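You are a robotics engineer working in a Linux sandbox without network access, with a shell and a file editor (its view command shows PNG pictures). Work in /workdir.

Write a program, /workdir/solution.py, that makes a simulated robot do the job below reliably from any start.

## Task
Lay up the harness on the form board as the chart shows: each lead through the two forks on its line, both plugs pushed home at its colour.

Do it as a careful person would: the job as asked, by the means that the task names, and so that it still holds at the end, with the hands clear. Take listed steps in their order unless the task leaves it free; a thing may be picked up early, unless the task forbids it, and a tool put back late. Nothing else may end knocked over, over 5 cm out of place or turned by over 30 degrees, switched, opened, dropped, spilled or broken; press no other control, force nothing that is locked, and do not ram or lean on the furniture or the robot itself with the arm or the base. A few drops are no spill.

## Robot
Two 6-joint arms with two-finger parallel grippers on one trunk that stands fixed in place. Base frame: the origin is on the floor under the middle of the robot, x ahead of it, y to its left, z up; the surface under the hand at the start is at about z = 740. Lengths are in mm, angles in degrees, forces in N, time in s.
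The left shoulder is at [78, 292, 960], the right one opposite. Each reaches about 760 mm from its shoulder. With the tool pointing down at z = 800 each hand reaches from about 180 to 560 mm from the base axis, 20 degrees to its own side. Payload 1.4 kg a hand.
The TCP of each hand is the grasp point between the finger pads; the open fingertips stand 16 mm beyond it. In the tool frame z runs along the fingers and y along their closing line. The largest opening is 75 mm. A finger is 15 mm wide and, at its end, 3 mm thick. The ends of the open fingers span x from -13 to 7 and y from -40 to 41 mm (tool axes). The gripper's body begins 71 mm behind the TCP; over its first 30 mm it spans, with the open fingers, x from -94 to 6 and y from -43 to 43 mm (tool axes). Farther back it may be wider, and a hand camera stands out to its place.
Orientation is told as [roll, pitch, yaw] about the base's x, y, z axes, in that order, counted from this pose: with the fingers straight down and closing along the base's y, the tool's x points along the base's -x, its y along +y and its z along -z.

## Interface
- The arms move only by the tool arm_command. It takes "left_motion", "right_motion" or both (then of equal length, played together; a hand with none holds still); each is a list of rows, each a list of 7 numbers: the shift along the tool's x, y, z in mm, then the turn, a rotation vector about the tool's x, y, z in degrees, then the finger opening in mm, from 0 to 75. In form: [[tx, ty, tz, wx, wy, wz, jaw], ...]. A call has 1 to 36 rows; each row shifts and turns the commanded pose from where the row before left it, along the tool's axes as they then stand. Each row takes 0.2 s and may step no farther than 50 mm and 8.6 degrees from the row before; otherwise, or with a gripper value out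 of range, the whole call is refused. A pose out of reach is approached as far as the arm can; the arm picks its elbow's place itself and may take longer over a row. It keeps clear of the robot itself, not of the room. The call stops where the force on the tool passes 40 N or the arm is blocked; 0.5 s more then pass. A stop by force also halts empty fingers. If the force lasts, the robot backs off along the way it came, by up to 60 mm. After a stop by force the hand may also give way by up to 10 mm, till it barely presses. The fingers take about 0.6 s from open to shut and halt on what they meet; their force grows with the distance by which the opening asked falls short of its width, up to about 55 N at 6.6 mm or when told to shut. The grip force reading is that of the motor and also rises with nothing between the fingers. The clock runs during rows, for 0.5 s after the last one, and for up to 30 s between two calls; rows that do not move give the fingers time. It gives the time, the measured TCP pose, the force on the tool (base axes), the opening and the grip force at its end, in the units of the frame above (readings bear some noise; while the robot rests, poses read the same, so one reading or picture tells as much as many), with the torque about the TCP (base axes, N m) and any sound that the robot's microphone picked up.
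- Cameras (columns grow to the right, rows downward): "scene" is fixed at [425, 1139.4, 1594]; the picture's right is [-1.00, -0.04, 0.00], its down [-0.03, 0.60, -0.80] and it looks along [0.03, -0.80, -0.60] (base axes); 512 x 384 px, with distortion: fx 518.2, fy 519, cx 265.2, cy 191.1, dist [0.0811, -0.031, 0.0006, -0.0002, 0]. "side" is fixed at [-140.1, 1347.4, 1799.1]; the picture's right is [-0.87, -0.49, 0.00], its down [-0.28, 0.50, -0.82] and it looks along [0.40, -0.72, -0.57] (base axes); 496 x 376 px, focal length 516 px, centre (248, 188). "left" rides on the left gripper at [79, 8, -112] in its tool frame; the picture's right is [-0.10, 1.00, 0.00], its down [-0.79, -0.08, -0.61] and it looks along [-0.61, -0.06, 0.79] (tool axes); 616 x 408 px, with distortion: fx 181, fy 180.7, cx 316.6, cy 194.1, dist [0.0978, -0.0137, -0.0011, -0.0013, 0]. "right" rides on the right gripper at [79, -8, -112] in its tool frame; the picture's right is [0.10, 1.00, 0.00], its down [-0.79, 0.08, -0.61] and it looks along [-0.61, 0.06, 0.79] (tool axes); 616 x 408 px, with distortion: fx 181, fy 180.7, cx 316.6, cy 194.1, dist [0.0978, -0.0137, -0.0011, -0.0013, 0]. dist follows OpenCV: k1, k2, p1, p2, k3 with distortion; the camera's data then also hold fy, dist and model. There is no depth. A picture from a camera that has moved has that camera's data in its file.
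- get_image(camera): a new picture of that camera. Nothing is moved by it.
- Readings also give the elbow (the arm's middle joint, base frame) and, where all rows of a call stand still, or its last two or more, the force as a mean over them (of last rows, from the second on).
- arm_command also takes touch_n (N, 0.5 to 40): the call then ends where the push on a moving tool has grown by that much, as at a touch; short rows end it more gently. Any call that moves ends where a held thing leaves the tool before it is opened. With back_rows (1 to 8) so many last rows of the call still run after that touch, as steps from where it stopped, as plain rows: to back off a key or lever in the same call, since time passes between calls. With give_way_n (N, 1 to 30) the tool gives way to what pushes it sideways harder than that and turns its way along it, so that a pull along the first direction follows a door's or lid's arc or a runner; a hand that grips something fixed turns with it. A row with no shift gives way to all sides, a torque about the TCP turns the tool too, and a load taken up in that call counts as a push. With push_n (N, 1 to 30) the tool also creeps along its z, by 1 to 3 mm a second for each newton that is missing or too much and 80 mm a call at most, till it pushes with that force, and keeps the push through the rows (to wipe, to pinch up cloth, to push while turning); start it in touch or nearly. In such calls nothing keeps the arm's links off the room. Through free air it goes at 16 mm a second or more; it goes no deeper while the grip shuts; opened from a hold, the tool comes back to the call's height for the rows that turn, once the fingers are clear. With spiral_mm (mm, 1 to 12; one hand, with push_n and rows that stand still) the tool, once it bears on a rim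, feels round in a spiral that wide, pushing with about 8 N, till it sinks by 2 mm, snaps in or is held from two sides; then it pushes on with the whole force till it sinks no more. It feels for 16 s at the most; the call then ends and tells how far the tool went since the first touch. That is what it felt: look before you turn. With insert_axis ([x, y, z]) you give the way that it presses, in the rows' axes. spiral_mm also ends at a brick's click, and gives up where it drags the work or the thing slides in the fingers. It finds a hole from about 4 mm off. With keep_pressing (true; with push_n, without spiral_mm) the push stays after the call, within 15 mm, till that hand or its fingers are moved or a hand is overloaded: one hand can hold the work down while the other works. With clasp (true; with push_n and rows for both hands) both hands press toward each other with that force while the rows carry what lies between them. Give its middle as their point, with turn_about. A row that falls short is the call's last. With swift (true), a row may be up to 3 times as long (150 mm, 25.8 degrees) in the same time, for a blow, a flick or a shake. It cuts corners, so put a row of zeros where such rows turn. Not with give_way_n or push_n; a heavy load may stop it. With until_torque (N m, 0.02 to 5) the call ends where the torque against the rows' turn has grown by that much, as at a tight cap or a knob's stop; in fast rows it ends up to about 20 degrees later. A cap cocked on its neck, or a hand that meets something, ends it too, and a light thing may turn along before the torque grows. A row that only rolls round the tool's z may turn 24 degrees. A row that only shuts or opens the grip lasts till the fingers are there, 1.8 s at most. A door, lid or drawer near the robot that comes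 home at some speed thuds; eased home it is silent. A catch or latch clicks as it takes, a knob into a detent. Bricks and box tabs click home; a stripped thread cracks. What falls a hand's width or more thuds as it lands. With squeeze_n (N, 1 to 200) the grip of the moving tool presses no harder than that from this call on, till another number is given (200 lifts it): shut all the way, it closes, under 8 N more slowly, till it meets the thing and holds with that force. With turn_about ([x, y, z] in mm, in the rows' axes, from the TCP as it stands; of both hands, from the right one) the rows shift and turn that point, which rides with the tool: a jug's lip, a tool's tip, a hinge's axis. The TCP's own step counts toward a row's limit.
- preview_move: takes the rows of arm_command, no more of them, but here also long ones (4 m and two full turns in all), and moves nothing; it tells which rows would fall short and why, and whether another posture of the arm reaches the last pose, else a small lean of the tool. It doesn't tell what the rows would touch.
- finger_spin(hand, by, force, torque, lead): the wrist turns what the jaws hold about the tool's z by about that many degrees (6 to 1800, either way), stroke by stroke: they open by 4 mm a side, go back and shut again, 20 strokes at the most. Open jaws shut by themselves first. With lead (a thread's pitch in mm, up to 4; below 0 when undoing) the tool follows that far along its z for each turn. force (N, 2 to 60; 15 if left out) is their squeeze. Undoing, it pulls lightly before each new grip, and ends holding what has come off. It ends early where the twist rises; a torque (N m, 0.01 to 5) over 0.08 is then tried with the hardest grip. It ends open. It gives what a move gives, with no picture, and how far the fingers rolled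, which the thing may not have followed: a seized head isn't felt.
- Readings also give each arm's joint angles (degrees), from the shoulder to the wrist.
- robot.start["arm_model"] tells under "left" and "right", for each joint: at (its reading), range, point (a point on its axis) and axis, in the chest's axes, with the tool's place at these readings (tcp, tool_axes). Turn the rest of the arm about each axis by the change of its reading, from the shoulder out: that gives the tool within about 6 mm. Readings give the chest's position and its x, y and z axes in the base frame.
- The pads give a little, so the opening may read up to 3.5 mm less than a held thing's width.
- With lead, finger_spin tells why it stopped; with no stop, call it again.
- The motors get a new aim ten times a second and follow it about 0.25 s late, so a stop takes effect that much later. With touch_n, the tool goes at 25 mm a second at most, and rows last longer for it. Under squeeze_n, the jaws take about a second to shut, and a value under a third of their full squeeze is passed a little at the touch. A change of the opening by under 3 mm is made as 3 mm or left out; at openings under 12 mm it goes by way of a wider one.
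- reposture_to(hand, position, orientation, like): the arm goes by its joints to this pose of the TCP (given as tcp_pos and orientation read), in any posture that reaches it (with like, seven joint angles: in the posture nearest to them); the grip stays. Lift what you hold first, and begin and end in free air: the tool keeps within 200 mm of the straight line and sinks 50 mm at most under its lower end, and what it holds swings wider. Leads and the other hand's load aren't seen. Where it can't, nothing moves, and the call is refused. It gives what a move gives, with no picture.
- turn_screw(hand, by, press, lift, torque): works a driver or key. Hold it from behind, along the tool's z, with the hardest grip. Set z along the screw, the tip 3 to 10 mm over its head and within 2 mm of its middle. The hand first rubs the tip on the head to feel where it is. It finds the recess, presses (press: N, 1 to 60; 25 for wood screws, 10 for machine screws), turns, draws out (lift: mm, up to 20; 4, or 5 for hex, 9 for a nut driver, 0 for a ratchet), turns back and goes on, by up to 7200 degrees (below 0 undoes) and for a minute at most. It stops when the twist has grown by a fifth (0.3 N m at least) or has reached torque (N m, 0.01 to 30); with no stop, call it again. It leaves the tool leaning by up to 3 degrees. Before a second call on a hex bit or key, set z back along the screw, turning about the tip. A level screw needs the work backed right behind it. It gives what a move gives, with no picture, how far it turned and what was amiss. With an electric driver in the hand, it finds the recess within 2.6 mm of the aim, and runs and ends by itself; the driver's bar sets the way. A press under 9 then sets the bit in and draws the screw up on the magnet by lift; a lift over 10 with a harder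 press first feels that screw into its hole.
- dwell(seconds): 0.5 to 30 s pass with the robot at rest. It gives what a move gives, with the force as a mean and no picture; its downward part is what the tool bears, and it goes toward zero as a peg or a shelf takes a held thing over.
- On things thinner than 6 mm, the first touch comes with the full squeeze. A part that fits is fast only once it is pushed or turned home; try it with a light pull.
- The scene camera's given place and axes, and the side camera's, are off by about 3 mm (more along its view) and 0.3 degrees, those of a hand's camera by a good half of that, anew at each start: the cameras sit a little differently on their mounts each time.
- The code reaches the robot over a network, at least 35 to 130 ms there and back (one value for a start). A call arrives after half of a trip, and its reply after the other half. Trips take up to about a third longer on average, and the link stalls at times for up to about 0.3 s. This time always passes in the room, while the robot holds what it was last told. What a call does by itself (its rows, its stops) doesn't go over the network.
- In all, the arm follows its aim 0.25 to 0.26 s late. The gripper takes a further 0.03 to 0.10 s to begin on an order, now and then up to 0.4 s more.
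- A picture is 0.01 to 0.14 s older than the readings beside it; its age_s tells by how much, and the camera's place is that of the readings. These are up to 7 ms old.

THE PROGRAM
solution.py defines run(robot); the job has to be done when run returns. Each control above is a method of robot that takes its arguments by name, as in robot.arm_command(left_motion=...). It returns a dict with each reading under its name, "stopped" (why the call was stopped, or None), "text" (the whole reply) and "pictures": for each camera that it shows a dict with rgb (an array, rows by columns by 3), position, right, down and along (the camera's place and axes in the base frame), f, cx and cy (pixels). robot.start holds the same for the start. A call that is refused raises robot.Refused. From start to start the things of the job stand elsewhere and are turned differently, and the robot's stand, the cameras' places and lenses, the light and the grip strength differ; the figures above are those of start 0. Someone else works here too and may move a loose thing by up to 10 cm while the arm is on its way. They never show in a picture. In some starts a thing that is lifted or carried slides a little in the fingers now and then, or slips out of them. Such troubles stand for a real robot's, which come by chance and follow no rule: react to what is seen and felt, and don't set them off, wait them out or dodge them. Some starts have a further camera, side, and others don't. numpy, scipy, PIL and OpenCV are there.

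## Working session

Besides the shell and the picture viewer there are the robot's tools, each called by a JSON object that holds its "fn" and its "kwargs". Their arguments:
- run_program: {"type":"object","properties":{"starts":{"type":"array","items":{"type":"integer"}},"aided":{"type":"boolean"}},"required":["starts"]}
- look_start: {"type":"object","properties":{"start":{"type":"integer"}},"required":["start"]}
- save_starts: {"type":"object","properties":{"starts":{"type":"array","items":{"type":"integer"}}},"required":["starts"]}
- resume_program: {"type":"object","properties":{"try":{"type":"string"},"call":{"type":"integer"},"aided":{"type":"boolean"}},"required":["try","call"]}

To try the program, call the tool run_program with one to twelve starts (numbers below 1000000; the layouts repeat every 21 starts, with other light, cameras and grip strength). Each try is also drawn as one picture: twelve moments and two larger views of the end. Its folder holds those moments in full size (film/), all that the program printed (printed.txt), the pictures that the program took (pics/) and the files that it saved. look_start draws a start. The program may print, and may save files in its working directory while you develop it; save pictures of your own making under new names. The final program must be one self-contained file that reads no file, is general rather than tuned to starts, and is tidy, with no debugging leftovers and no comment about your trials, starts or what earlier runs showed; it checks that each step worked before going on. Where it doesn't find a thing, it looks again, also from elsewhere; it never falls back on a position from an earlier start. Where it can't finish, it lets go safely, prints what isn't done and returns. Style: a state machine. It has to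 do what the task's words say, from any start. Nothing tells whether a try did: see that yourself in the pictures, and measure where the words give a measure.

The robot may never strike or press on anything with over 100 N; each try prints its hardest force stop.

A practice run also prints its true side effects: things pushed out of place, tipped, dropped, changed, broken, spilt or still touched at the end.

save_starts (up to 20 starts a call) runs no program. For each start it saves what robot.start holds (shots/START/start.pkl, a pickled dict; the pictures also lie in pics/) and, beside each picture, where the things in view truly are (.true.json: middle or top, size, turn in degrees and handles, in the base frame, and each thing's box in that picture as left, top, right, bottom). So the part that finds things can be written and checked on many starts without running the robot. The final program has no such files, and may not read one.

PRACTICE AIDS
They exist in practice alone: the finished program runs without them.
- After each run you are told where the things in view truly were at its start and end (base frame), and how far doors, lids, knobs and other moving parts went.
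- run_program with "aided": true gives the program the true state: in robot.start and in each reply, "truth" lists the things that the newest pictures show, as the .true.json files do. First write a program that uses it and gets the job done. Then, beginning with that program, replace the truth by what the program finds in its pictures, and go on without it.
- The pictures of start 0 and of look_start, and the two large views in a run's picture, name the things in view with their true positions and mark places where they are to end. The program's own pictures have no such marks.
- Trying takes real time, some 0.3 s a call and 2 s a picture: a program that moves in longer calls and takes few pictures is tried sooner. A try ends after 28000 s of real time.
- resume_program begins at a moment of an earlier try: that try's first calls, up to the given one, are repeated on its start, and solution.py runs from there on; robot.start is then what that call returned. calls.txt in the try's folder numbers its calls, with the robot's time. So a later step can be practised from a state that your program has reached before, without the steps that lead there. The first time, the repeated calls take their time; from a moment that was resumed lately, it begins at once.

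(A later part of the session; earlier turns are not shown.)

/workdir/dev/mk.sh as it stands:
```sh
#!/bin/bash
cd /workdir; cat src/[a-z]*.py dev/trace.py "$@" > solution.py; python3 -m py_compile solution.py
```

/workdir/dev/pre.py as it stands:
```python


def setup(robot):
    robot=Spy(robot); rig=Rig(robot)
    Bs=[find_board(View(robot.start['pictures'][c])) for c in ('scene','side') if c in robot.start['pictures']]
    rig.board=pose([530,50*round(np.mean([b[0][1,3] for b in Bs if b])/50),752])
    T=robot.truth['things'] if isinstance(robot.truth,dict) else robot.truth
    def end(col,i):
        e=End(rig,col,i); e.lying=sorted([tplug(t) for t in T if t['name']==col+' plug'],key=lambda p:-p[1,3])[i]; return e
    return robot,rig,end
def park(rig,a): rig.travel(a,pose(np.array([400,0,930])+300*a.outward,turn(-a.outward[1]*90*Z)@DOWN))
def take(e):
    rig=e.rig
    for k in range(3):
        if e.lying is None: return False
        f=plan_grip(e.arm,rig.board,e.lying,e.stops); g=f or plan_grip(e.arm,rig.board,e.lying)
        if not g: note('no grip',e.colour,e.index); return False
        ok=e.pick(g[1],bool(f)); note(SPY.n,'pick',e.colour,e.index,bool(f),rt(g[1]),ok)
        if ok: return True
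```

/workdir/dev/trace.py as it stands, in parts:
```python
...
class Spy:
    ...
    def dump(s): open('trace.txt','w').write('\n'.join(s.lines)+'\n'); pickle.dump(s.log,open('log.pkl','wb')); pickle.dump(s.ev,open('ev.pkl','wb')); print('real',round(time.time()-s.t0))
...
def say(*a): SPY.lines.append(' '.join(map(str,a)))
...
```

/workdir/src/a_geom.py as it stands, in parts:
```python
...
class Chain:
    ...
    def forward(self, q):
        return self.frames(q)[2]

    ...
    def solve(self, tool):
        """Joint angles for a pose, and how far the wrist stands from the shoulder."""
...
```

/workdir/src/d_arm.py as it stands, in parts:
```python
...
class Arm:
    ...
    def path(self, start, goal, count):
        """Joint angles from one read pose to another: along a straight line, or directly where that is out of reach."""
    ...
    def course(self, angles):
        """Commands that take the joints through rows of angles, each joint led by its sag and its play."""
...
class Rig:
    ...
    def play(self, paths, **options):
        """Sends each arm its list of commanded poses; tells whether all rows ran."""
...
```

{"fn": "run_program", "kwargs": {"starts": [0,1,3,9,10,12,14,15], "aided": true}}

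```text
start 0: the program ran to its end; ended at 139 s after 121 calls; force stops 0; side effects: fm red b is still touched; picture: runs/018_start0/film.png
truly, at the start (base frame, mm): red lead middle [383.0, 181.0, 743.0]; red plug middle [416.0, 424.0, 747.0], turned -8.0 degrees; red plug middle [350.0, -61.0, 747.0], turned 172.0 degrees; blue lead middle [689.0, -54.0, 743.0]; blue plug middle [744.0, 248.0, 747.0], turned -9.0 degrees; blue plug middle [648.0, -358.0, 747.0], turned 170.0 degrees; yellow lead middle [694.0, 65.0, 743.0]; yellow plug middle [698.0, 355.0, 747.0], turned -10.0 degrees; yellow plug middle [715.0, -224.0, 747.0], turned 167.0 degrees; green lead middle [379.0, -75.0, 743.0]; green plug middle [396.0, 160.0, 747.0], turned -4.0 degrees; green plug middle [361.0, -309.0, 747.0], turned 176.0 degrees
truly, at the end (base frame, mm): red lead middle [511.0, 124.0, 762.0]; red plug middle [376.0, 327.0, 749.0], turned 33.0 degrees; red plug middle [614.0, -89.0, 793.0], turned 179.0 degrees; blue lead middle [689.0, -54.0, 743.0]; blue plug middle [744.0, 248.0, 747.0], turned -9.0 degrees; blue plug middle [648.0, -358.0, 747.0], turned 170.0 degrees; yellow lead middle [694.0, 65.0, 743.0]; yellow plug middle [698.0, 355.0, 747.0], turned -10.0 degrees; yellow plug middle [715.0, -224.0, 747.0], turned 167.0 degrees; green lead middle [379.0, -75.0, 743.0]; green plug middle [396.0, 160.0, 747.0], turned -4.0 degrees; green plug middle [361.0, -309.0, 747.0], turned 176.0 degrees; lay-up chart middle [885.0, 141.0, 830.0], turned -98.0 degrees
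end red 1
15 pick red 1 True -35/0 True
real 341

start 1: the program ran to its end; ended at 133 s after 120 calls; force stops 0; side effects: fm green b is still touched; picture: runs/018_start1/film.png
truly, at the start (base frame, mm): red lead middle [360.0, 209.0, 743.0]; red plug middle [366.0, 454.0, 747.0], turned -1.0 degrees; red plug middle [354.0, -36.0, 747.0], turned 179.0 degrees; blue lead middle [660.0, -74.0, 743.0]; blue plug middle [661.0, 233.0, 747.0], turned 0.0 degrees; blue plug middle [658.0, -381.0, 747.0], turned 180.0 degrees; yellow lead middle [749.0, 187.0, 743.0]; yellow plug middle [784.0, 482.0, 747.0], turned -7.0 degrees; yellow plug middle [713.0, -108.0, 747.0], turned 173.0 degrees; green lead middle [393.0, -187.0, 743.0]; green plug middle [384.0, 48.0, 747.0], turned 2.0 degrees; green plug middle [402.0, -422.0, 747.0], turned -178.0 degrees
truly, at the end (base frame, mm): red lead middle [350.0, 210.0, 743.0]; red plug middle [366.0, 454.0, 747.0], turned -1.0 degrees; red plug middle [353.0, -33.0, 747.0], turned -171.0 degrees; blue lead middle [660.0, -74.0, 743.0]; blue plug middle [661.0, 233.0, 747.0], turned 0.0 degrees; blue plug middle [658.0, -381.0, 747.0], turned 180.0 degrees; yellow lead middle [749.0, 187.0, 743.0]; yellow plug middle [784.0, 482.0, 747.0], turned -7.0 degrees; yellow plug middle [713.0, -108.0, 747.0], turned 173.0 degrees; green lead middle [348.0, 102.0, 748.0]; green plug middle [372.0, 263.0, 747.0], turned -61.0 degrees; green plug middle [458.0, -68.0, 784.0], turned -180.0 degrees; lay-up chart middle [868.0, 47.0, 830.0], turned -86.0 degrees
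end green 1
14 pick green 1 True -5/0 True
real 311

start 3: the program ran to its end; ended at 130 s after 121 calls; force stops 0; side effects: fm red a is still touched; fm red is still touched; picture: runs/018_start3/film.png
truly, at the start (base frame, mm): red lead middle [370.0, 97.0, 743.0]; red plug middle [380.0, 342.0, 747.0], turned -2.0 degrees; red plug middle [360.0, -148.0, 747.0], turned 178.0 degrees; blue lead middle [733.0, -159.0, 743.0]; blue plug middle [768.0, 145.0, 747.0], turned -6.0 degrees; blue plug middle [688.0, -460.0, 747.0], turned 177.0 degrees; yellow lead middle [690.0, 5.0, 743.0]; yellow plug middle [666.0, 299.0, 747.0], turned 7.0 degrees; yellow plug middle [765.0, -273.0, 748.0], turned -146.0 degrees; green lead middle [389.0, -286.0, 743.0]; green plug middle [385.0, -50.0, 747.0], turned 1.0 degrees; green plug middle [392.0, -521.0, 747.0], turned -179.0 degrees
truly, at the end (base frame, mm): red lead middle [390.0, 41.0, 733.0]; red plug middle [562.0, 135.0, 795.0], turned -3.0 degrees; red plug middle [280.0, 16.0, 558.0], turned 92.0 degrees; blue lead middle [733.0, -159.0, 743.0]; blue plug middle [768.0, 145.0, 747.0], turned -6.0 degrees; blue plug middle [688.0, -460.0, 747.0], turned 177.0 degrees; yellow lead middle [690.0, 5.0, 743.0]; yellow plug middle [666.0, 299.0, 747.0], turned 7.0 degrees; yellow plug middle [765.0, -273.0, 748.0], turned -146.0 degrees; green lead middle [389.0, -286.0, 743.0]; green plug middle [385.0, -50.0, 747.0], turned 0.0 degrees; green plug middle [392.0, -521.0, 747.0], turned -179.0 degrees; lay-up chart middle [897.0, -167.0, 830.0], turned -81.0 degrees
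end red 0
15 pick red 0 True 20/0 True
real 315

start 9: the program ran to its end; ended at 175 s after 159 calls; force stops 0; side effects: fm green a is still touched; picture: runs/018_start9/film.png
truly, at the start (base frame, mm): red lead middle [365.0, 224.0, 743.0]; red plug middle [378.0, 469.0, 747.0], turned -3.0 degrees; red plug middle [352.0, -20.0, 747.0], turned 177.0 degrees; blue lead middle [649.0, -125.0, 743.0]; blue plug middle [667.0, 182.0, 747.0], turned -3.0 degrees; blue plug middle [632.0, -432.0, 747.0], turned 177.0 degrees; yellow lead middle [707.0, 115.0, 743.0]; yellow plug middle [698.0, 412.0, 747.0], turned 2.0 degrees; yellow plug middle [716.0, -182.0, 747.0], turned -178.0 degrees; green lead middle [373.0, -90.0, 743.0]; green plug middle [390.0, 145.0, 747.0], turned -4.0 degrees; green plug middle [357.0, -325.0, 747.0], turned 176.0 degrees
truly, at the end (base frame, mm): red lead middle [365.0, 224.0, 743.0]; red plug middle [378.0, 469.0, 747.0], turned -3.0 degrees; red plug middle [352.0, -20.0, 747.0], turned 177.0 degrees; blue lead middle [649.0, -125.0, 743.0]; blue plug middle [667.0, 182.0, 747.0], turned -3.0 degrees; blue plug middle [632.0, -432.0, 747.0], turned 177.0 degrees; yellow lead middle [707.0, 115.0, 743.0]; yellow plug middle [698.0, 412.0, 747.0], turned 2.0 degrees; yellow plug middle [716.0, -182.0, 747.0], turned -178.0 degrees; green lead middle [453.0, 19.0, 759.0]; green plug middle [515.0, 239.0, 793.0], turned 0.0 degrees; green plug middle [366.0, -198.0, 747.0], turned 161.0 degrees
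end green 0
34 pick green 0 True 0/0 False
53 pick green 0 True 0/0 True
real 338

start 10: the program ran to its end; ended at 97 s after 76 calls; force stops 0; side effects: fm red a on the floor; fm red b on the floor; picture: runs/018_start10/film.png
truly, at the start (base frame, mm): red lead middle [363.0, 188.0, 743.0]; red plug middle [352.0, 432.0, 747.0], turned 2.0 degrees; red plug middle [373.0, -57.0, 747.0], turned -178.0 degrees; blue lead middle [725.0, -45.0, 743.0]; blue plug middle [721.0, 263.0, 747.0], turned 1.0 degrees; blue plug middle [729.0, -352.0, 747.0], turned -179.0 degrees; yellow lead middle [698.0, 155.0, 743.0]; yellow plug middle [708.0, 452.0, 747.0], turned -2.0 degrees; yellow plug middle [689.0, -142.0, 747.0], turned 178.0 degrees; green lead middle [404.0, -172.0, 743.0]; green plug middle [386.0, 62.0, 747.0], turned 4.0 degrees; green plug middle [422.0, -407.0, 747.0], turned -176.0 degrees
truly, at the end (base frame, mm): red lead middle [271.0, -119.0, 6.0]; red plug middle [318.0, -360.0, 10.0], turned -91.0 degrees; red plug middle [238.0, 124.0, 10.0], turned -77.0 degrees; blue lead middle [725.0, -45.0, 743.0]; blue plug middle [721.0, 263.0, 747.0], turned 1.0 degrees; blue plug middle [729.0, -352.0, 747.0], turned -179.0 degrees; yellow lead middle [698.0, 155.0, 743.0]; yellow plug middle [708.0, 452.0, 747.0], turned -2.0 degrees; yellow plug middle [689.0, -142.0, 747.0], turned 178.0 degrees; green lead middle [404.0, -172.0, 743.0]; green plug middle [386.0, 62.0, 747.0], turned 4.0 degrees; green plug middle [422.0, -407.0, 747.0], turned -176.0 degrees
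end red 0
35 pick red 0 True 5/0 False
64 pick red 0 True 5/0 False
76 pick red 0 True 5/0 False
real 135

start 12: the program ran to its end; ended at 130 s after 120 calls; force stops 0; side effects: fm green b is still touched; picture: runs/018_start12/film.png
truly, at the start (base frame, mm): red lead middle [368.0, 247.0, 743.0]; red plug middle [381.0, 492.0, 747.0], turned -3.0 degrees; red plug middle [355.0, 2.0, 747.0], turned 177.0 degrees; blue lead middle [653.0, -138.0, 743.0]; blue plug middle [676.0, 169.0, 747.0], turned -4.0 degrees; blue plug middle [631.0, -444.0, 747.0], turned 176.0 degrees; yellow lead middle [722.0, 164.0, 743.0]; yellow plug middle [699.0, 460.0, 747.0], turned 5.0 degrees; yellow plug middle [746.0, -132.0, 747.0], turned -175.0 degrees; green lead middle [375.0, -149.0, 743.0]; green plug middle [391.0, 86.0, 747.0], turned -4.0 degrees; green plug middle [359.0, -384.0, 747.0], turned 176.0 degrees
truly, at the end (base frame, mm): red lead middle [368.0, 247.0, 743.0]; red plug middle [381.0, 492.0, 747.0], turned -3.0 degrees; red plug middle [355.0, 2.0, 747.0], turned 177.0 degrees; blue lead middle [653.0, -138.0, 743.0]; blue plug middle [676.0, 169.0, 747.0], turned -4.0 degrees; blue plug middle [631.0, -444.0, 747.0], turned 176.0 degrees; yellow lead middle [722.0, 164.0, 743.0]; yellow plug middle [699.0, 460.0, 747.0], turned 5.0 degrees; yellow plug middle [746.0, -132.0, 747.0], turned -175.0 degrees; green lead middle [407.0, -18.0, 753.0]; green plug middle [412.0, 168.0, 748.0], turned 164.0 degrees; green plug middle [458.0, -119.0, 786.0], turned -180.0 degrees
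end green 1
14 pick green 1 True 0/0 True
real 306

start 14: the program ran to its end; ended at 133 s after 122 calls; force stops 0; side effects: fm red b is still touched; picture: runs/018_start14/film.png
truly, at the start (base frame, mm): red lead middle [375.0, 175.0, 743.0]; red plug middle [388.0, 419.0, 747.0], turned -3.0 degrees; red plug middle [362.0, -70.0, 747.0], turned 177.0 degrees; blue lead middle [659.0, -89.0, 743.0]; blue plug middle [666.0, 218.0, 747.0], turned -1.0 degrees; blue plug middle [652.0, -397.0, 747.0], turned 179.0 degrees; yellow lead middle [777.0, 43.0, 743.0]; yellow plug middle [788.0, 338.0, 747.0], turned -2.0 degrees; yellow plug middle [768.0, -250.0, 748.0], turned 166.0 degrees; green lead middle [387.0, -238.0, 743.0]; green plug middle [386.0, -3.0, 747.0], turned 0.0 degrees; green plug middle [389.0, -473.0, 747.0], turned -180.0 degrees
truly, at the end (base frame, mm): red lead middle [529.0, 77.0, 766.0]; red plug middle [398.0, 283.0, 749.0], turned 33.0 degrees; red plug middle [618.0, -141.0, 800.0], turned 180.0 degrees; blue lead middle [659.0, -89.0, 743.0]; blue plug middle [666.0, 218.0, 747.0], turned -1.0 degrees; blue plug middle [652.0, -397.0, 747.0], turned 179.0 degrees; yellow lead middle [777.0, 43.0, 743.0]; yellow plug middle [788.0, 338.0, 747.0], turned -2.0 degrees; yellow plug middle [768.0, -250.0, 748.0], turned 166.0 degrees; green lead middle [387.0, -238.0, 743.0]; green plug middle [386.0, -3.0, 747.0], turned 0.0 degrees; green plug middle [389.0, -473.0, 747.0], turned -180.0 degrees; lay-up chart middle [895.0, 72.0, 830.0], turned -106.0 degrees
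end red 1
16 pick red 1 True -25/0 True
real 309

start 15: the program ran to its end; ended at 94 s after 87 calls; force stops 0; side effects: none; picture: runs/018_start15/film.png
truly, at the start (base frame, mm): red lead middle [376.0, 136.0, 743.0]; red plug middle [399.0, 380.0, 747.0], turned -5.0 degrees; red plug middle [353.0, -108.0, 747.0], turned 175.0 degrees; blue lead middle [654.0, -267.0, 743.0]; blue plug middle [677.0, 39.0, 747.0], turned -4.0 degrees; blue plug middle [632.0, -574.0, 747.0], turned 176.0 degrees; yellow lead middle [720.0, 21.0, 743.0]; yellow plug middle [714.0, 318.0, 747.0], turned 1.0 degrees; yellow plug middle [725.0, -276.0, 747.0], turned -179.0 degrees; green lead middle [412.0, -276.0, 743.0]; green plug middle [397.0, -41.0, 747.0], turned 4.0 degrees; green plug middle [428.0, -511.0, 747.0], turned -176.0 degrees
truly, at the end (base frame, mm): red lead middle [376.0, 136.0, 743.0]; red plug middle [399.0, 380.0, 747.0], turned -5.0 degrees; red plug middle [353.0, -108.0, 747.0], turned 175.0 degrees; blue lead middle [654.0, -267.0, 743.0]; blue plug middle [677.0, 39.0, 747.0], turned -4.0 degrees; blue plug middle [632.0, -574.0, 747.0], turned 176.0 degrees; yellow lead middle [720.0, 21.0, 743.0]; yellow plug middle [714.0, 318.0, 747.0], turned 1.0 degrees; yellow plug middle [725.0, -276.0, 747.0], turned -179.0 degrees; green lead middle [412.0, -276.0, 743.0]; green plug middle [397.0, -41.0, 747.0], turned 4.0 degrees; green plug middle [428.0, -511.0, 747.0], turned -176.0 degrees
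end green 0
27 pick green 0 True 10/0 False
51 pick green 0 True 10/0 False
87 pick green 0 True 10/0 False
real 120
```

```bash
cd /workdir; for s in 0 1 3; do echo "== $s"; grep -v '~' runs/018_start$s/trace.txt | cut -c1-200 | sed 's/err \[[^]]*\] y[-0-9]* p[-0-9]* TRUE/T/'; done
```

```text
== 0
end red 1
5 sight rB (161, 195) 0.84  err [-0.3 -0.2  0.5] y-0 p1
7 sight rB (156, 206) 0.81  err [-0.2 -0.3  0.5] y-1 p1
15 shut rB (150, 217) 0.83 boot [ 1.2  0.  15.4] [-33.9   0.7  -0. ] w 6.9 err [-0.6 -0.5  0.5] y-1 p2 [-0.5  0.2  2.6]
15 pick red 1 True -35/0 True
17 hold rB (112, 123) 0.73 boot [ 1.6  0.1 15.4] [-34.6   1.4  -0.3] w 6.9 err [ 0.8 -0.7 -0.8] y-1 p4
ahead [-0.9 -1.6  3.1 -1.8 -0.4 -0.8] press [-3.9  0.7  1.1  6.6  9.2 -0.1] q [ 31.9  64.6  58.2  28.6 105.7 -61.3]
---- small
19 small 0 0 err [-3.7 -0.2 -2.8 -0.1  0.1 -0.2] lag [-2.4  8.   9.1 -2.4  5.4 -2.4]
21 small 0 1 err [ 4.9  3.1  8.8  0.5 -0.6  0. ] lag [-3.2  7.4 -7.5  8.   4.  -2.3]
23 small 0 2 err [-3.4 -0.8 -4.5 -0.5  0.5 -0.2] lag [-0.5  9.2 -3.   7.5  7.5 -0.1]
25 small 0 3 err [ 1.7  0.4 -0.7  0.1 -0.1  0.1] lag [-1.7 12.3 -7.6  7.4  6.  -2.2]
27 advance [ 0.2  3.8 -0.3] pred [-2.4  5.3  0.4]
29 small 1 0 err [-3.4 -0.1 -0.3 -0.2  0.4 -0.2] lag [-2.8  8.4  2.7  7.2  5.4 -3.5]
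31 small 1 1 err [-2.6 -1.2 -2.6 -0.1  0.3  0. ] lag [-2.9  6.  12.3  2.6  5.2 -3. ]
33 small 1 2 err [ 7.   2.9  8.2  0.9 -1.2 -0. ] lag [-4.7  5.  -0.6  2.4  3.7 -3.7]
35 small 1 3 err [-2.2 -2.3 -6.7 -0.7  0.6 -0.3] lag [-4.3 11.8 -1.9  4.2  6.7 -2.3]
37 advance [-1.2  6.8 -2.1] pred [-2.4  5.3  0.4]
---- slow
39 slow 0 0 err [ 0.1  0.9  0.   0.1  0.1 -0.3] lag [ -4.2  15.2 -11.1  10.5   4.7  -2.9]
41 slow 0 1 err [-2.3  0.2 -1.1 -0.1  0.1  0. ] lag [-2.6 12.2 -2.2  5.5  5.4 -2.1]
43 slow 0 2 err [ 3.6  1.4  6.   0.2 -0.7  0.1] lag [-2.9  9.8 -8.1  6.7  6.6 -4.3]
45 slow 0 3 err [-4.2 -2.7 -5.6 -0.3  0.6 -0.1] lag [-3.2  7.7  5.1  1.7  6.6 -2.7]
47 advance [-1.7  7.1 -1.1] pred [-2.4  5.3  0.4]
49 slow 1 0 err [-0.2  1.6  3.   0.1 -0.2 -0.1] lag [-3.6  8.1 -1.7  4.4  5.5 -4.6]
51 slow 1 1 err [-4.  -1.7 -4.7 -0.3  0.4  0.2] lag [-2.9  4.2 14.4 -3.6  4.9 -5. ]
53 slow 1 2 err [ 2.9  0.6  4.   0.4 -0.5 -0.2] lag [-4.3  2.8  9.  -4.   4.7 -4.1]
55 slow 1 3 err [-0.8 -1.7 -2.  -0.3  0.4 -0. ] lag [-4.4  5.3  8.9 -0.6  4.7 -5. ]
57 advance [-0.8  6.9 -1.8] pred [-2.4  5.3  0.4]
---- big
59 big 0 0 err [-1.6  1.5  3.1  0.5 -0.3 -0.2] lag [-3.6  3.1  8.3 -2.7  3.2 -2.4]
61 big 0 1 err [-0.1 -3.3 -6.1 -0.7  0.5  0.1] lag [-4.9 11.8  4.4 -0.9  4.8 -6.9]
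63 big 0 2 err [-0.6  0.1 -2.3  0.   0.4 -0.2] lag [-6.  16.4 -3.6  6.2  3.6 -3.2]
65 big 0 3 err [-0.7  0.   3.5 -0.2 -0.3  0.1] lag [-4.1 10.3  4.5  3.5  6.3 -5.6]
67 advance [ 0.6  9.1 -3.6] pred [-2.3  5.3  0.4]
69 big 1 0 err [ 0.4 -0.4  4.4  0.1 -0.3 -0.3] lag [-4.8  7.1 -2.5  5.6  6.6 -3.7]
71 big 1 1 err [-3.   1.  -4.8 -0.1  0.4 -0.1] lag [-3.  10.4 -1.6  6.3  6.7 -0.2]
73 big 1 2 err [-0.7  0.2 -0.3 -0.1  0.4  0.2] lag [-2.6 11.6 -3.4 11.4  5.5 -1.6]
75 big 1 3 err [ 0.1  0.1 -0.7 -0.  -0.2 -0.1] lag [-2.5 12.5 -3.   8.5  6.8 -1.9]
77 advance [-0.7  5.7 -3.4] pred [-2.4  5.3  0.4]
---- square
79 nose rB (115, 124) 0.00  T [ 0.2 -1.2  4.2] p-2 [ 0.7 -1.2  4.9] [ 0.6 -0.3  0.1] [ 1.3  0.1 -0.2]
81 nose rB (112, 123) 0.00  T [ 0.7 -0.2  6.2] p-2 [ 1.4 -0.5  6.1] [ 0.2 -0.3  0.9] [ 0.7 10.7  0.2]
sq 200 6.9 54.8
83 nose rB (112, 123) 0.00  T [ 0.7 -0.2  6.2] p-2 [ 1.4 -0.5  6.1] [ 0.3 -0.3  0.9] [ 2.   9.5 -0.6]
hard 6.9 54.5
85 nose rB (115, 125) 0.00  T [ 0.7 -0.2  5.2] p-2 [ 1.4 -0.5  6. ] [ 0.2 -0.3  0.9] [ 1.3  9.9 -0.6]
87 nose rB (134, 147) 0.00  T [-9.8 -6.3 21.3] p-4 [-9.5 -6.8 21.8] [-1.3  1.2  0. ] [-1.7 -1.2  0.2]
88 hold rB (136, 146) 0.88 boot [ 1.6  0.2 15.8] [-35.3   1.7  -1.2] w 6.9 err [ 0.8  0.6 -0.8] y-1 p3
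90 nose rB (120, 131) 0.00  T [ 0.6 -0.2  9.7] p-3 [ 0.1 -0.6 10.2] [-0.3 -0.3  0.4] [ 2.3  1.3 -0.3]
92 nose rB (121, 130) 0.00  T [ 1.2 -0.2  9.7] p-3 [ 0.6 -0.4 10.3] [-0.3 -0.   0.8] [1.1 8.7 0.4]
sq 12 7.5 13.8
94 nose rB (121, 131) 0.00  T [ 1.2 -0.2  9.7] p-3 [ 0.7 -0.4 10.3] [-0.3 -0.   0.8] [ 1.4  8.1 -1.1]
hard 6.9 54.8
96 nose rB (120, 130) 0.00  T [ 1.2 -0.2  9.7] p-3 [ 0.8 -0.4 10.2] [-0.2 -0.   0.8] [2.  8.  0.2]
98 nose rB (143, 153) 0.00  T [ -4.4 -13.3  24.9] p-5 [ -5.4 -13.5  25. ] [-2.   1.8  0. ] [-2.  -1.2  0.1]
99 hold rB (144, 154) 0.86 boot [ 1.5  0.3 15.8] [-35.2   1.8  -1.2] w 6.9 err [ 1.4  0.3 -1.1] y-1 p3
101 nose rB (126, 135) 0.00  T [ 1.6 -5.2 17.7] p-3 [ 0.8 -5.  18. ] [-0.1  0.7 -0.1] [-0.4 -0.1  0.8]
103 nose rB (124, 133) 0.00  T [ 0.6 -0.2 14.2] p-2 [-0.  -0.4 14.4] [0.4 0.7 0.4] [-1.2  7.   0.7]
sq 6 7.6 10.0
105 nose rB (123, 132) 0.00  T [ 0.6 -0.2 14.2] p-2 [-0.  -0.4 14.3] [0.4 0.7 0.4] [0.4 9.2 0.2]
hard 6.9 55.1
107 nose rB (124, 134) 0.00  T [ 1.  -0.2 14.2] p-2 [ 0.  -0.3 14.2] [0.4 0.7 0.4] [0.9 8.5 0.3]
109 nose rB (135, 148) 0.00  T [-2.  -3.2 17.2] p-2 [-3.1 -3.3 16.7] [-0.5  0.8 -0.6] [-1.  -2.3  0. ]
110 hold rB (136, 148) 0.91 boot [ 1.5  0.3 15.7] [-35.5   2.5  -0.9] w 6.9 err [ 1.2  0.2 -0.9] y-1 p2
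112 nose rB (114, 123) 0.00  T [ 4.6 -0.2  4.2] p-2 [ 3.6 -0.6  4.5] [ 0.5 -0.5  0.3] [1.6 2.1 0.2]
114 nose rB (107, 116) 0.00  T [ 3.6 -0.2  4.6] p-1 [ 2.4 -0.6  3.5] [ 0.2 -0.3  0.8] [ 0.5  9.9 -0.2]
sq 3 7.9 6.6
116 nose rB (107, 116) 0.00  T [ 4.  -0.2  3.6] p-1 [ 2.1 -0.3  3.2] [ 0.3 -0.3  0.9] [ 0.4  9.  -0.7]
hard 7.0 55.0
118 nose rB (107, 117) 0.00  T [ 4.  -0.2  4. ] p0 [ 2.1 -0.2  3.2] [ 0.3 -0.2  0.9] [ 0.6  9.1 -0.7]
120 nose rB (133, 144) 0.00  T [-5.6 -7.2 20.2] p-2 [-7.9 -7.7 19. ] [-1.3  1.3  0.1] [-0.6 -0.7 -0.1]
121 hold rB (135, 147) 0.88 boot [ 1.2  0.4 15.6] [-35.    2.3  -1.2] w 7.0 err [ 1.7  0.8 -1.4] y1 p1
== 1
end green 1
5 sight gB (128, 132) 0.83  err [0.8 0.8 0.5] y-1 p0
7 sight gB (116, 148) 0.76  err [0.9 1.3 0.4] y1 p-0
14 shut gB (130, 214) 0.74 boot [ 4.6 -0.2  7.4] [-5.1  0.   4.5] w 6.5 err [ 0.9  2.4 -0.7] y-0 p-1 [-0.9  1.2  3.5]
14 pick green 1 True -5/0 True
16 hold gB (214, 222) 0.69 boot [5.6 0.2 7.8] [-5.7 -0.5  4.1] w 6.5 err [-0.2 -0.5 -0.4] y-1 p-1
ahead [-0.9 -1.8  3.5 -1.8 -0.  -0.9] press [-2.8  0.9  1.5  8.9  7.3  0.5] q [ 40.5  59.8  61.4  58.1  95.8 -57. ]
---- small
18 small 0 0 err [ 3.6 -2.7  2.8  0.3 -0.1 -0.5] lag [-2.7  5.9  2.7  3.1  2.6  4.4]
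20 small 0 1 err [-1.  -0.5 -1.6 -0.3  0.  -0.1] lag [-1.8  7.6  3.6  2.1  5.   5.2]
22 small 0 2 err [-1.2  0.1 -0.6  0.   0.4  0.1] lag [-1.9  7.7  4.8  3.3  2.3  4.4]
24 small 0 3 err [ 1.3  0.9  1.1  0.1 -0.1 -0.1] lag [-2.7  9.1 -1.2  5.5  2.5  5.5]
26 advance [-0.7  3.8 -0.2] pred [-1.9  3.7  0. ]
28 small 1 0 err [ 1.8 -0.8  1.   0.   0.2 -0.3] lag [-2.9 12.  -4.   7.   2.8  5.3]
30 small 1 1 err [-1.9 -2.6 -3.6 -0.4  0.2 -0.1] lag [-2.8 11.6  5.4  2.6  5.2  5.2]
32 small 1 2 err [ 1.2  1.5  2.4  0.4 -0.3 -0.1] lag [-3.1  8.5  5.5 -0.1  4.1  6.6]
34 small 1 3 err [-1.3 -0.7 -0.8 -0.2  0.3  0.2] lag [-3.2  9.   6.4  2.9  2.9  4.4]
36 advance [ 0.6  6.  -2.8] pred [-1.9  3.8  0. ]
---- slow
38 slow 0 0 err [ 2.2  1.5  2.1  0.3 -0.2 -0.2] lag [-1.1  8.5 -2.6  3.1  3.1  6.3]
40 slow 0 1 err [-1.  -2.5 -1.6 -0.3  0.2 -0.3] lag [-2.2  8.5  2.1  2.   4.5  7.2]
42 slow 0 2 err [ 1.   1.1  1.   0.2 -0.2  0. ] lag [-1.5  8.6 -0.1  1.4  4.8  7.6]
44 slow 0 3 err [-0.9 -1.6 -0.4 -0.3  0.3  0. ] lag [-2.2  8.3  1.5  4.3  4.9  6.7]
46 advance [-0.5  6.  -0.8] pred [-1.9  3.8  0. ]
48 slow 1 0 err [ 1.3  0.7  1.1  0.2 -0.1 -0.2] lag [-1.8  8.8  3.   0.5  4.3  6.9]
50 slow 1 1 err [ 0.1 -1.4 -0.7 -0.2  0.1 -0.2] lag [-1.8  9.2  1.7  2.3  5.   8.2]
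52 slow 1 2 err [ 2.   1.   1.3  0.3 -0.3  0.1] lag [-3.1  8.1  0.3  0.2  3.8  5.8]
54 slow 1 3 err [-2.4 -2.  -2.3 -0.4  0.3 -0.1] lag [-1.8  9.8  4.8  0.1  6.4  8.3]
56 advance [-0.2  6.2 -3. ] pred [-1.9  3.8  0. ]
---- big
58 big 0 0 err [ 0.  -1.2  0.2 -0.2  0.2 -0.3] lag [-1.4  9.3  3.4  4.5  5.2  6.3]
60 big 0 1 err [ 0.5 -0.2 -0.7 -0.  -0.2 -0.2] lag [-1.7  8.8  4.5  0.7  6.3  7.6]
62 big 0 2 err [-1.2  0.2 -0.1 -0.   0.1  0. ] lag [-1.   9.1  5.8  1.7  5.7  8.9]
64 big 0 3 err [1.3 0.8 0.9 0.2 0.2 0.2] lag [-2.  11.2 -0.9  5.5  3.4  6.5]
66 advance [-0.6  4.5 -2. ] pred [-1.9  3.7  0. ]
68 big 1 0 err [ 1.3 -0.3 -0.3  0.  -0.1 -0.2] lag [-1.4 10.5  0.9  1.9  5.3  6.3]
70 big 1 1 err [ 0.4  1.   1.2  0.5 -0.1  0.1] lag [-1.8  5.3  7.2 -3.7  2.5  5.2]
72 big 1 2 err [-0.6 -1.8 -1.  -0.5  0.2 -0.2] lag [-2.   8.9  5.  -0.2  5.6  7.1]
74 big 1 3 err [-0.8  0.7  0.2  0.   0.1  0.2] lag [-1.5  7.7  4.6  0.7  4.3  5.7]
76 advance [-1.   3.3 -0.7] pred [-1.9  3.8  0. ]
---- square
78 nose gB (172, 185) 0.00  T [-0.4 -1.2  7.8] p2 [ 1.  -1.1  7. ] [ 0.5 -0.1 -0.8] [1.2 0.7 0.2]
80 nose gB (166, 179) 0.00  T [-0.8 -0.2  7.8] p2 [ 1.1 -0.7  6.8] [ 0.1  0.3 -0.6] [ 1.  10.8  0.7]
sq 200 6.5 55.2
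82 nose gB (168, 182) 0.00  T [-0.8 -0.2  7.8] p2 [ 1.1 -0.7  6.7] [ 0.1  0.4 -0.6] [ 1.2 10.3  0.9]
hard 6.5 55.9
84 nose gB (168, 181) 0.00  T [-0.4 -0.2  7.8] p2 [ 1.  -0.7  6.6] [ 0.   0.4 -0.6] [ 1.7 10.9  0.6]
86 nose gB (144, 156) 0.00  T [-7.8 -6.2 17.4] p1 [-5.6 -6.5 16.5] [-0.8  1.2 -0.6] [-1.1 -1.5  0.6]
87 hold gB (144, 156) 0.78 boot [ 5.8 -0.1  7.7] [-5.7 -0.7  2.5] w 6.5 err [ 0.7  0.1 -0.1] y-1 p-2
89 nose gB (170, 183) 0.00  T [ 0.6 -0.2  9.8] p2 [ 0.8 -0.4  8.6] [-0.   0.2  0.1] [-0.2  1.6  0.3]
91 nose gB (167, 179) 0.00  T [ 0.6 -0.2  9.8] p2 [ 0.9 -0.4  8.2] [-0.2  0.5  0.2] [-0.2  9.3  0.5]
sq 12 7.2 14.6
93 nose gB (163, 178) 0.00  T [ 0.6 -0.2  9.8] p2 [ 0.9 -0.4  8.2] [-0.2  0.5  0.2] [ 1.2  9.3 -0.3]
hard 6.5 56.3
95 nose gB (166, 178) 0.00  T [ 1.  -0.2  9.8] p2 [ 0.8 -0.3  8.1] [-0.3  0.5  0.1] [ 0.3  8.7 -0.7]
97 nose gB (146, 160) 0.00  T [ -2.4 -10.2  12.8] p2 [-2.  -9.8 10.9] [-0.8  0.8  0.2] [-1.2  0.2 -0.6]
98 hold gB (147, 160) 0.75 boot [5.7 0.  7.6] [-5.6 -1.   2.4] w 6.5 err [-0.2 -0.3 -0.8] y-1 p-3
100 nose gB (179, 190) 0.00  T [ 4.  -2.2 13.3] p3 [ 4.2 -2.3 12. ] [ 0.3 -0.5 -0.1] [-0.1 -0.4  0. ]
102 nose gB (177, 186) 0.00  T [ 3.  -0.2 13.3] p3 [ 3.3 -0.5 11.6] [ 0.1 -0.1 -0.3] [ 0.1  8.4 -0.5]
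sq 6 7.2 9.9
104 nose gB (175, 187) 0.00  T [ 3.  -0.2 13.3] p3 [ 3.3 -0.5 11.4] [ 0.  -0.  -0.3] [0.3 9.7 0.5]
hard 6.5 55.6
106 nose gB (176, 187) 0.00  T [ 3.  -0.2 13.3] p3 [ 3.4 -0.5 11.5] [ 0.  -0.1 -0.3] [1.  8.1 0.9]
108 nose gB (139, 152) 0.00  T [ -6.  -10.2  25.4] p1 [ -6.1 -10.1  23.6] [-1.4  1.5 -0.8] [-2.3 -1.5  0.7]
109 hold gB (139, 152) 0.76 boot [5.7 0.  7.7] [-5.6 -1.   2.3] w 6.5 err [ 0.5 -0.1 -0.9] y-1 p-2
111 nose gB (142, 155) 0.00  T [-2.  -5.2 14.8] p2 [-1.7 -5.3 12.9] [-0.6  0.9 -0.2] [ 0.6 -0.3 -0.4]
113 nose gB (163, 176) 0.00  T [ 1.  -0.2 10.3] p3 [ 1.2 -0.5  8.8] [-0.1  0.4 -0.2] [0.4 9.9 0.6]
sq 3 7.6 6.5
115 nose gB (162, 174) 0.00  T [ 1.  -0.2 10.3] p3 [ 1.2 -0.5  8.6] [-0.1  0.4 -0.2] [-0.2  9.1  0.5]
hard 6.5 55.9
117 nose gB (169, 180) 0.00  T [ 1.  -0.2 10.3] p3 [ 1.2 -0.5  7.7] [-0.2  0.4 -0.1] [ 0.6 11.   1.1]
119 nose gB (142, 155) 0.00  T [-6.  -8.2 13.3] p3 [-6.1 -8.3 10.6] [-0.7  1.1 -0. ] [-2.  -1.  -0.3]
120 hold gB (142, 157) 0.76 boot [ 5.7 -0.   7.6] [-5.9 -0.7  2.4] w 6.5 err [ 0.   0.1 -0.9] y-0 p-3
== 3
end red 0
5 sight rA (164, 181) 1.00  err [ 0.9 -0.8  0.5] y-1 p-0
7 sight rA (167, 197) 0.83  err [ 0.6 -1.6  0.4] y0 p-0
15 shut rA (126, 150) 0.89 boot [ 2.5 -1.7 13.8] [22.3  0.5  0.3] w 7.0 err [ 1.1 -0.9  0.2] y0 p-2 [-0.6 -0.6  5. ]
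15 pick red 0 True 20/0 True
17 hold rA (168, 173) 0.64 boot [ 2.4 -1.8 14. ] [23.3 -0.5  1.3] w 7.0 err [-0.4  0.4 -0.1] y-1 p-2
ahead [-1.  -1.2  2.3 -1.3 -0.3 -1. ] press [-3.5  0.7  1.2  6.6  9.2 -0. ] q [ 28.8  56.5  69.5  36.6 100.1 -63.4]
---- small
19 small 0 0 err [ 4.2  2.   5.5  0.  -0.   0.3] lag [-1.7  6.6 -0.6  3.8  7.  -2.3]
21 small 0 1 err [-2.6  2.9 -5.6  0.4  0.5  0.1] lag [-2.1  9.1  5.8  0.4  7.8 -3.8]
23 small 0 2 err [-1.3  2.2  2.3 -0.1  0.2 -0.2] lag [-4.2  2.7 12.2  2.1  5.8 -6.7]
25 small 0 3 err [ 0.4 -4.5 -1.3 -0.3  0.1 -0.1] lag [-1.3  8.6  4.4  4.2  4.1 -2.8]
27 advance [-1.5  6.8 -2.4] pred [2.2 5.2 0.3]
29 small 1 0 err [ 1.8  1.1  2.5 -0.2  0.3  0.1] lag [-2.5  5.3  6.3 -0.7  3.7 -2.7]
31 small 1 1 err [0.5 0.  1.8 0.3 0.2 0.2] lag [-1.8  8.4 -4.1  9.3  6.6 -2.2]
33 small 1 2 err [ 0.6  2.3 -2.8  0.2  0.2 -0. ] lag [-4.4 12.  -3.9  7.3  6.2 -4.6]
35 small 1 3 err [-0.5  0.3  0.8 -0.2  0.   0. ] lag [-4.8  8.7 -0.9  6.4  4.4 -4.5]
37 advance [ 2.2  8.7 -0.4] pred [2.2 5.3 0.3]
---- slow
39 slow 0 0 err [0.9 2.5 0.3 0.2 0.5 0.1] lag [-2.1  7.4  7.4 -1.2  5.5 -4.1]
41 slow 0 1 err [ 4.  -1.4  3.  -0.1 -0.5  0.2] lag [-2.6 10.7 -5.1  2.7  7.6 -3.5]
43 slow 0 2 err [-1.7  1.4 -2.4  0.2  0.3 -0. ] lag [-2.9 11.6 -0.   1.9  7.1 -3.4]
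45 slow 0 3 err [-1.1  2.4  0.1  0.2  0.3 -0.1] lag [-5.3  8.3  4.2  2.5  6.2 -7.1]
47 advance [-1.2  7.6 -2.8] pred [2.3 5.2 0.3]
49 slow 1 0 err [3.7 2.  2.1 0.1 0.2 0.2] lag [-3.  10.7 -1.6  2.1  7.1 -3.9]
51 slow 1 1 err [ 1.3 -1.1  0.1  0.  -0.1 -0. ] lag [-3.3 13.2 -6.1  3.6  6.9 -4.3]
53 slow 1 2 err [-1.1 -0.9 -0.1 -0.   0.1 -0. ] lag [-1.7 12.4 -6.2  5.   7.5 -3.3]
55 slow 1 3 err [ 2.   2.   1.9 -0.1 -0.3  0.2] lag [-4.3 11.9 -7.5  4.8  7.4 -4.9]
57 advance [2.9 7.1 0.3] pred [2.3 5.3 0.3]
---- big
59 big 0 0 err [3.  2.5 1.9 0.3 0.5 0.3] lag [-2.9 12.6 -4.8  7.3  7.2 -3.7]
61 big 0 1 err [-0.   1.3  0.5  0.   0.  -0.1] lag [-4.  10.3 -2.3  6.8  6.9 -5.4]
63 big 0 2 err [-1.1 -1.3  0.1  0.4  0.2 -0.1] lag [-1.3 13.4 -6.9 12.4 10.5 -4.2]
65 big 0 3 err [ 4.7 -2.5  3.4 -0.9 -0.8 -0. ] lag [ -3.4  11.4 -10.9   7.4   6.   -4. ]
67 advance [2.4 5.8 0.3] pred [2.2 5.2 0.3]
69 big 1 0 err [1.2 2.3 1.4 0.6 0.4 0.3] lag [-1.7 11.   0.6  4.5 10.1 -1.6]
71 big 1 1 err [ 2.2 -0.3 -0.5 -0.1  0.  -0.3] lag [-2.8 14.1 -5.3  4.6  7.9 -5.6]
73 big 1 2 err [ 0.6 -0.5  1.5 -0.3 -0.3  0. ] lag [-3.1 10.3 -0.8  0.8  7.3 -5.5]
75 big 1 3 err [-1.2  1.   0.4 -0.1  0.2  0.3] lag [-3.3  8.6  0.8  2.9  6.3 -3.3]
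77 advance [ 1.8  6.1 -0.2] pred [2.3 5.3 0.3]
---- square
79 nose rA (161, 166) 0.00  T [ 0.6 -2.8  8.8] p2 [ 0.7 -2.5  8.4] [ 0.2 -0.3  0.1] [ 1.2 -1.4 -0.9]
81 nose rA (156, 161) 0.00  T [-2.   0.2  8.8] p2 [-1.8 -0.1  7.9] [ 0.2 -0.3 -0.7] [-1.7 -9.1  0.7]
sq 200 7.0 50.3
83 nose rA (157, 161) 0.00  T [-2.   0.2  8.8] p2 [-1.8 -0.1  7.9] [ 0.2 -0.3 -0.7] [ 0.2 -9.   0.7]
hard 7.0 49.6
85 nose rA (156, 161) 0.00  T [-2.   0.2  8.8] p2 [-1.9 -0.1  7.9] [ 0.2 -0.3 -0.7] [ 0.5 -9.6  1.1]
87 nose rA (169, 176) 0.00  T [ 6.6 -7.8 19.4] p1 [ 6.5 -7.6 18.5] [-1.3 -1.6  0.1] [-0.2  0.7 -0.7]
88 hold rA (169, 176) 0.89 boot [ 2.7 -1.4 14.2] [22.3 -0.5  0.3] w 7.0 err [-0.4  0.4  0. ] y-0 p-3
90 nose rA (158, 162) 0.00  T [-0.6 -3.8 14.8] p2 [-0.9 -3.9 14.5] [-0.2 -0.4 -0.5] [-1.   0.7  0.3]
92 nose rA (156, 160) 0.00  T [-0.6  0.2 13.3] p3 [-1.   0.2 11.7] [ 0.1 -0.4 -0.7] [ 1.7 -8.1  1.3]
sq 12 7.6 12.5
94 nose rA (156, 160) 0.00  T [-0.6  0.2 13.3] p3 [-1.   0.2 11.6] [ 0.1 -0.4 -0.7] [ 0.7 -7.9  1.2]
hard 7.0 50.5
96 nose rA (155, 159) 0.00  T [-0.6  0.2 13.3] p3 [-1.1  0.2 11.6] [ 0.1 -0.4 -0.7] [ 0.5 -8.8  0.5]
98 nose rA (167, 175) 0.00  T [  3.  -13.8  16.8] p2 [  3.5 -13.1  15. ] [-1.2 -0.6 -0.7] [-2.7  2.2  1.2]
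99 hold rA (167, 176) 0.75 boot [ 2.6 -1.4 14.2] [22.5  0.1  0.4] w 7.0 err [ 0.1  0.2 -0.2] y0 p-3
101 nose rA (156, 163) 0.00  T [-5.  -5.8  6.3] p3 [-4.6 -5.5  4.7] [ 0.2  0.6 -0.4] [ 0.9 -1.1 -0.6]
103 nose rA (156, 160) 0.00  T [-5.   0.2  4.3] p3 [-4.7  0.   3.1] [ 0.5  0.9 -0.4] [-1.6 -8.3  0.7]
sq 6 7.8 8.5
105 nose rA (156, 160) 0.00  T [-5.   0.2  4.3] p3 [-4.1  0.   3.2] [ 0.5  0.8 -0.5] [ 0.3 -7.2  0.6]
hard 7.0 50.5
107 nose rA (157, 160) 0.00  T [-5.4  0.2  4.3] p3 [-4.1  0.1  3.2] [ 0.6  0.9 -0.5] [-1.1 -6.6 -0.8]
109 nose rA (165, 174) 0.00  T [  1.  -13.8  13.8] p2 [  1.5 -14.   12.9] [-0.5 -0.5 -0.6] [-1.  -0.2 -1.5]
110 hold rA (164, 173) 0.77 boot [ 3.8 -2.1 15.3] [20.8 10.7 -0.9] w 7.0 err [-1.3  0.7  2.4] y3 p8
112 nose rA (161, 171) 0.00  T [ 1.8 -3.   5.1] p-7 [-0.6 -1.8  9.8] [0.7 0.  0. ] [ 1.2 -1.3  0. ]
114 nose rA (162, 169) 0.00  T [-0.2 -1.   3.1] p-7 [-1.5  1.   8.4] [ 0.2 -0.5 -0.6] [ 1.1 -9.5  0.9]
sq 3 7.8 6.0
116 nose rA (159, 170) 0.00  T [ 0.3 -0.9  3.9] p-5 [-2.   0.9  6.9] [-0.  -0.5 -0.9] [  0.4 -10.    0.5]
hard 7.0 49.9
118 nose rA (161, 168) 0.00  T [ 0.7 -0.9  3.9] p-5 [-2.2  1.   7.1] [-0.  -0.4 -0.9] [-0.8 -8.2  0.4]
120 nose rA (179, 188) 0.00  T [ 11.2 -11.   20.1] p-7 [ 8.2 -9.1 23.6] [-1.2 -1.7 -0.3] [-0.8 -0.4 -0.9]
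121 hold rA (179, 187) 0.95 boot [ 3.5 -1.9 15.3] [19.8  9.8  0.5] w 7.0 err [-1.1  1.4  1.1] y1 p5
```

```bash
cd /workdir && cat > dev/e14.py <<'E'


def run(robot):
    robot,rig,end=setup(robot)
    try:
        arm=rig.arms[1]; park(rig,rig.arms[0])
        q0=np.array([31.9,58,58.2,35,100,-61.3])
        rig.play({arm:arm.course(arm.path(arm.read,arm.chain.forward(q0),12))})
        def rec(tag):
            q=arm.chain.solve(arm.read)[0]
            say(robot.n,tag,'cmd',((arm.aim-q0)*10).round(0),'q',((arm.q-q0)*10).round(0),'dp',arm.read[:3,3]-arm.command[:3,3],'t',round(arm.time,1))
        def go(*qs): rig.play({arm:[arm.chain.forward(q) for q in qs]})
        E=np.eye(6)
        go(q0,q0); rec('start')
        for name,d,n in (('weak',np.array([0,-.52,1,-.55,0,0])*.3,14),('q3',E[2]*.15,14),('q4',E[3]*.12,10),('q1',E[0]*.08,10)):
            for k in list(range(1,n+1))+list(range(n-1,-1,-1)):
                go(q0+k*d); rec(name)
        dl=np.array([1,2.2,2,1.5,1.5,1.5])
        for k in range(4): go(*[q0-f*dl for f in (1,1,1,.5,0,0,0)]); rec('same')
        for k in range(4):
            go(*[q0-dl]*3); rec('back'); go(q0); rec('fore'); go(q0,q0,q0); rec('hold')
        for k in range(3):
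            go(*[q0-3*dl]*3); rec('back3'); go(q0-2*dl,q0-dl,q0-.5*dl,q0-.2*dl,q0); rec('fore'); go(q0,q0,q0); rec('hold')
    finally: robot.dump()
E
bash dev/mk.sh dev/pre.py dev/e14.py; for s in 9 10 15; do echo "== $s"; grep -v '~' runs/018_start$s/trace.txt | cut -c1-200 | head -16; done
```

```text
== 9
end green 0
5 sight gA (189, 207) 0.95  err [-1.  -0.   0.5] y0 p-0
7 sight gA (198, 227) 0.78  err [-1.2 -0.1  0.4] y1 p-0
15 shut gA (192, 237) 0.64 boot [5.9 1.  7.3] [-0.8 -1.4  1.3] w 6.7 err [-1.3 -0.7 -0.6] y-1 p-1 [-0.2  0.3  1.4]
23 shut gA (187, 237) 0.73 boot [5.4 1.1 7.6] [-0.7 -0.9  1.2] w 7.0 err [-1.  -0.3 -0.8] y-0 p-3 [-0.3  0.5  1.5]
29 shut gA (192, 240) 0.71 boot [5.7 1.  8. ] [-1.2 -1.7  2.3] w 6.7 err [-0.6 -0.1 -0.1] y-0 p-2 [-1.5  0.4  2.8]
34 pick green 0 True 0/0 False
36 sight gA (192, 214) 0.92  err [-0.7 -0.5 -0.1] y1 p-2
38 sight gA (192, 219) 0.80  err [-0.6 -0.5 -0.2] y0 p-2
45 shut gA (171, 212) 0.80 boot [5.2 1.  8.1] [-0.3 -0.7  2.2] w 7.0 err [-0.6  0.  -1.5] y-0 p-3 [-1.2  0.   2.8]
53 shut gA (169, 214) 0.75 boot [4.9 1.1 8.2] [-0.7 -0.3  1.1] w 7.0 err [-0.8 -0.5 -0.8] y-0 p-3 [-0.4 -0.3  2.8]
53 pick green 0 True 0/0 True
55 hold gA (143, 151) 0.76 boot [4.9 1.5 8.1] [ 0.1 -1.2 -0. ] w 7.0 err [-0.  -0.5 -2.6] y1 p-4
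ahead [-1.1 -0.8  1.5 -0.7  0.1 -1.1] press [-3.2  0.4  0.6  4.   9.5  0. ] q [ 16.5  60.2  60.3  64.5  89.5 -72.9]
---- small
57 small 0 0 err [ 3.1  0.4  1.8 -0.3 -0.4  0.4] lag [-4.8  3.4  5.3 -3.3  4.2  2.1]
== 10
end red 0
5 sight rA (194, 208) 0.91  err [ 0.4 -0.6  0.5] y0 p-0
7 sight rA (173, 204) 0.75  err [ 0.5 -0.7  0.4] y0 p-0
14 shut rA (158, 204) 0.74 boot [ 5.3 -0.5  7. ] [ 5.7 -0.6 -0.1] w 6.7 err [ 0.2 -0.6  0.4] y0 p-2 [ 1.  -0.8  2.2]
22 shut rA (160, 209) 0.74 boot [ 6.2 -0.4  6.3] [ 4.7  0.1 -1.8] w 6.4 err [ 0.8 -1.7 -0.8] y0 p-3 [ 0.9 -0.2  1.1]
29 shut rA (150, 185) 0.67 boot [ 5.7 -0.1  7.5] [ 4.2  0.2 -2.1] w 6.7 err [ 0.8 -1.2  0. ] y0 p-3 [ 0.  -0.8  2.1]
35 pick red 0 True 5/0 False
37 sight rA (160, 186) 0.74  err [-1.4 -0.5 -0. ] y-6 p-3
39 sight rA (193, 244) 0.66  err [-0.  -1.4 -0.1] y0 p-3
47 shut rA (140, 170) 0.82 boot [ 5.9 -0.1  7.1] [ 5.8  0.  -2.2] w 6.4 err [ 0.5 -2.8 -1.1] y0 p-3 [-0.5 -0.4  1.9]
55 shut rA (129, 152) 0.74 boot [ 5.5 -0.7  5.8] [ 4.4 -0.   0.8] w 6.7 err [ 0.2 -2.5 -0.1] y-0 p-4 [-0.4  0.1  0.8]
62 shut rA (133, 160) 0.37 boot [7.4 0.7 5.4] [ 4.  -0.1 -5.4] w 6.4 err [ 1.9 -2.   0.5] y-2 p-1 [ 0.9 -0.8  1.6]
64 pick red 0 True 5/0 False
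66 sight rA (160, 192) 0.73  err [ 0.1 -0.5  3.5] y-2 p4
68 sight rA (127, 142) 0.58  err [ 0.7 -2.9  3.5] y-2 p4
74 shut rA (159, 199) 0.00 boot [3.6 6.8 7.9] [ 4.   0.5 -0.1] w 0.0 err [ 77.7 323.1 737.5] y88 p-0 [-0.3 -0.1 -0.6]
== 15
end green 0
6 sight gA (181, 193) 0.70  err [-0.7 -0.8  0.5] y0 p-0
8 sight gA (180, 193) 0.72  err [-1.  -0.8  0.5] y0 p-0
17 shut gA (190, 208) 0.59 boot [-67.8 -13.3 108.2] [ 7.7 -3.7 -0.8] w 0.0 err [-0.8 -0.4  0.5] y-0 p-1 [0.3 0.8 0.1]
25 shut gA (188, 199) 0.45 boot [-75.2 -19.3  94.2] [ 6.9 -6.8 10.1] w 0.0 err [-3.9 -1.9  0.5] y-10 p-1 [-0.7  0.6  0.3]
27 pick green 0 True 10/0 False
30 sight gA (185, 193) 0.70  err [-0.6 -0.7  0.5] y-0 p-1
32 sight gA (184, 192) 0.72  err [-0.4 -1.1  0.5] y-1 p-1
41 shut gA (202, 212) 0.57 boot [-79.7  -5.3  91.6] [ 6.3 -7.8 -0.3] w 0.0 err [ 0.2 -0.3  0.5] y0 p-2 [-1.2  1.9 -0.8]
49 shut gA (198, 210) 0.40 boot [-79.3 -14.7  96. ] [ 6.  -8.5  8.4] w 0.0 err [-3.3 -2.   0.5] y-8 p-2 [-1.4  0.  -0.5]
51 pick green 0 True 10/0 False
54 sight gA (188, 197) 0.79  err [-1.  -1.   0.5] y1 p-2
56 sight gA (190, 198) 0.74  err [-1.  -0.8  0.5] y1 p-2
65 shut gA (205, 216) 0.56 boot [-80.7  -1.3  96.8] [ 6.2 -8.3 -2.3] w 0.0 err [-0.1 -1.2  0.5] y2 p-2 [-0.4 -0.1  0.2]
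73 shut gA (214, 223) 0.64 boot [-86.1  -1.7  92.7] [ 6.3 -9.7 -0.2] w 0.0 err [-0.7 -1.2  0.5] y0 p-3 [ 0.4 -0.6  0.4]
81 shut gA (224, 234) 0.75 boot [-88.6   3.   86.4] [  6.1 -10.2  -0.5] w 0.0 err [-0.5 -1.9  0.5] y0 p-3 [-0.8  0.   0.8]
```

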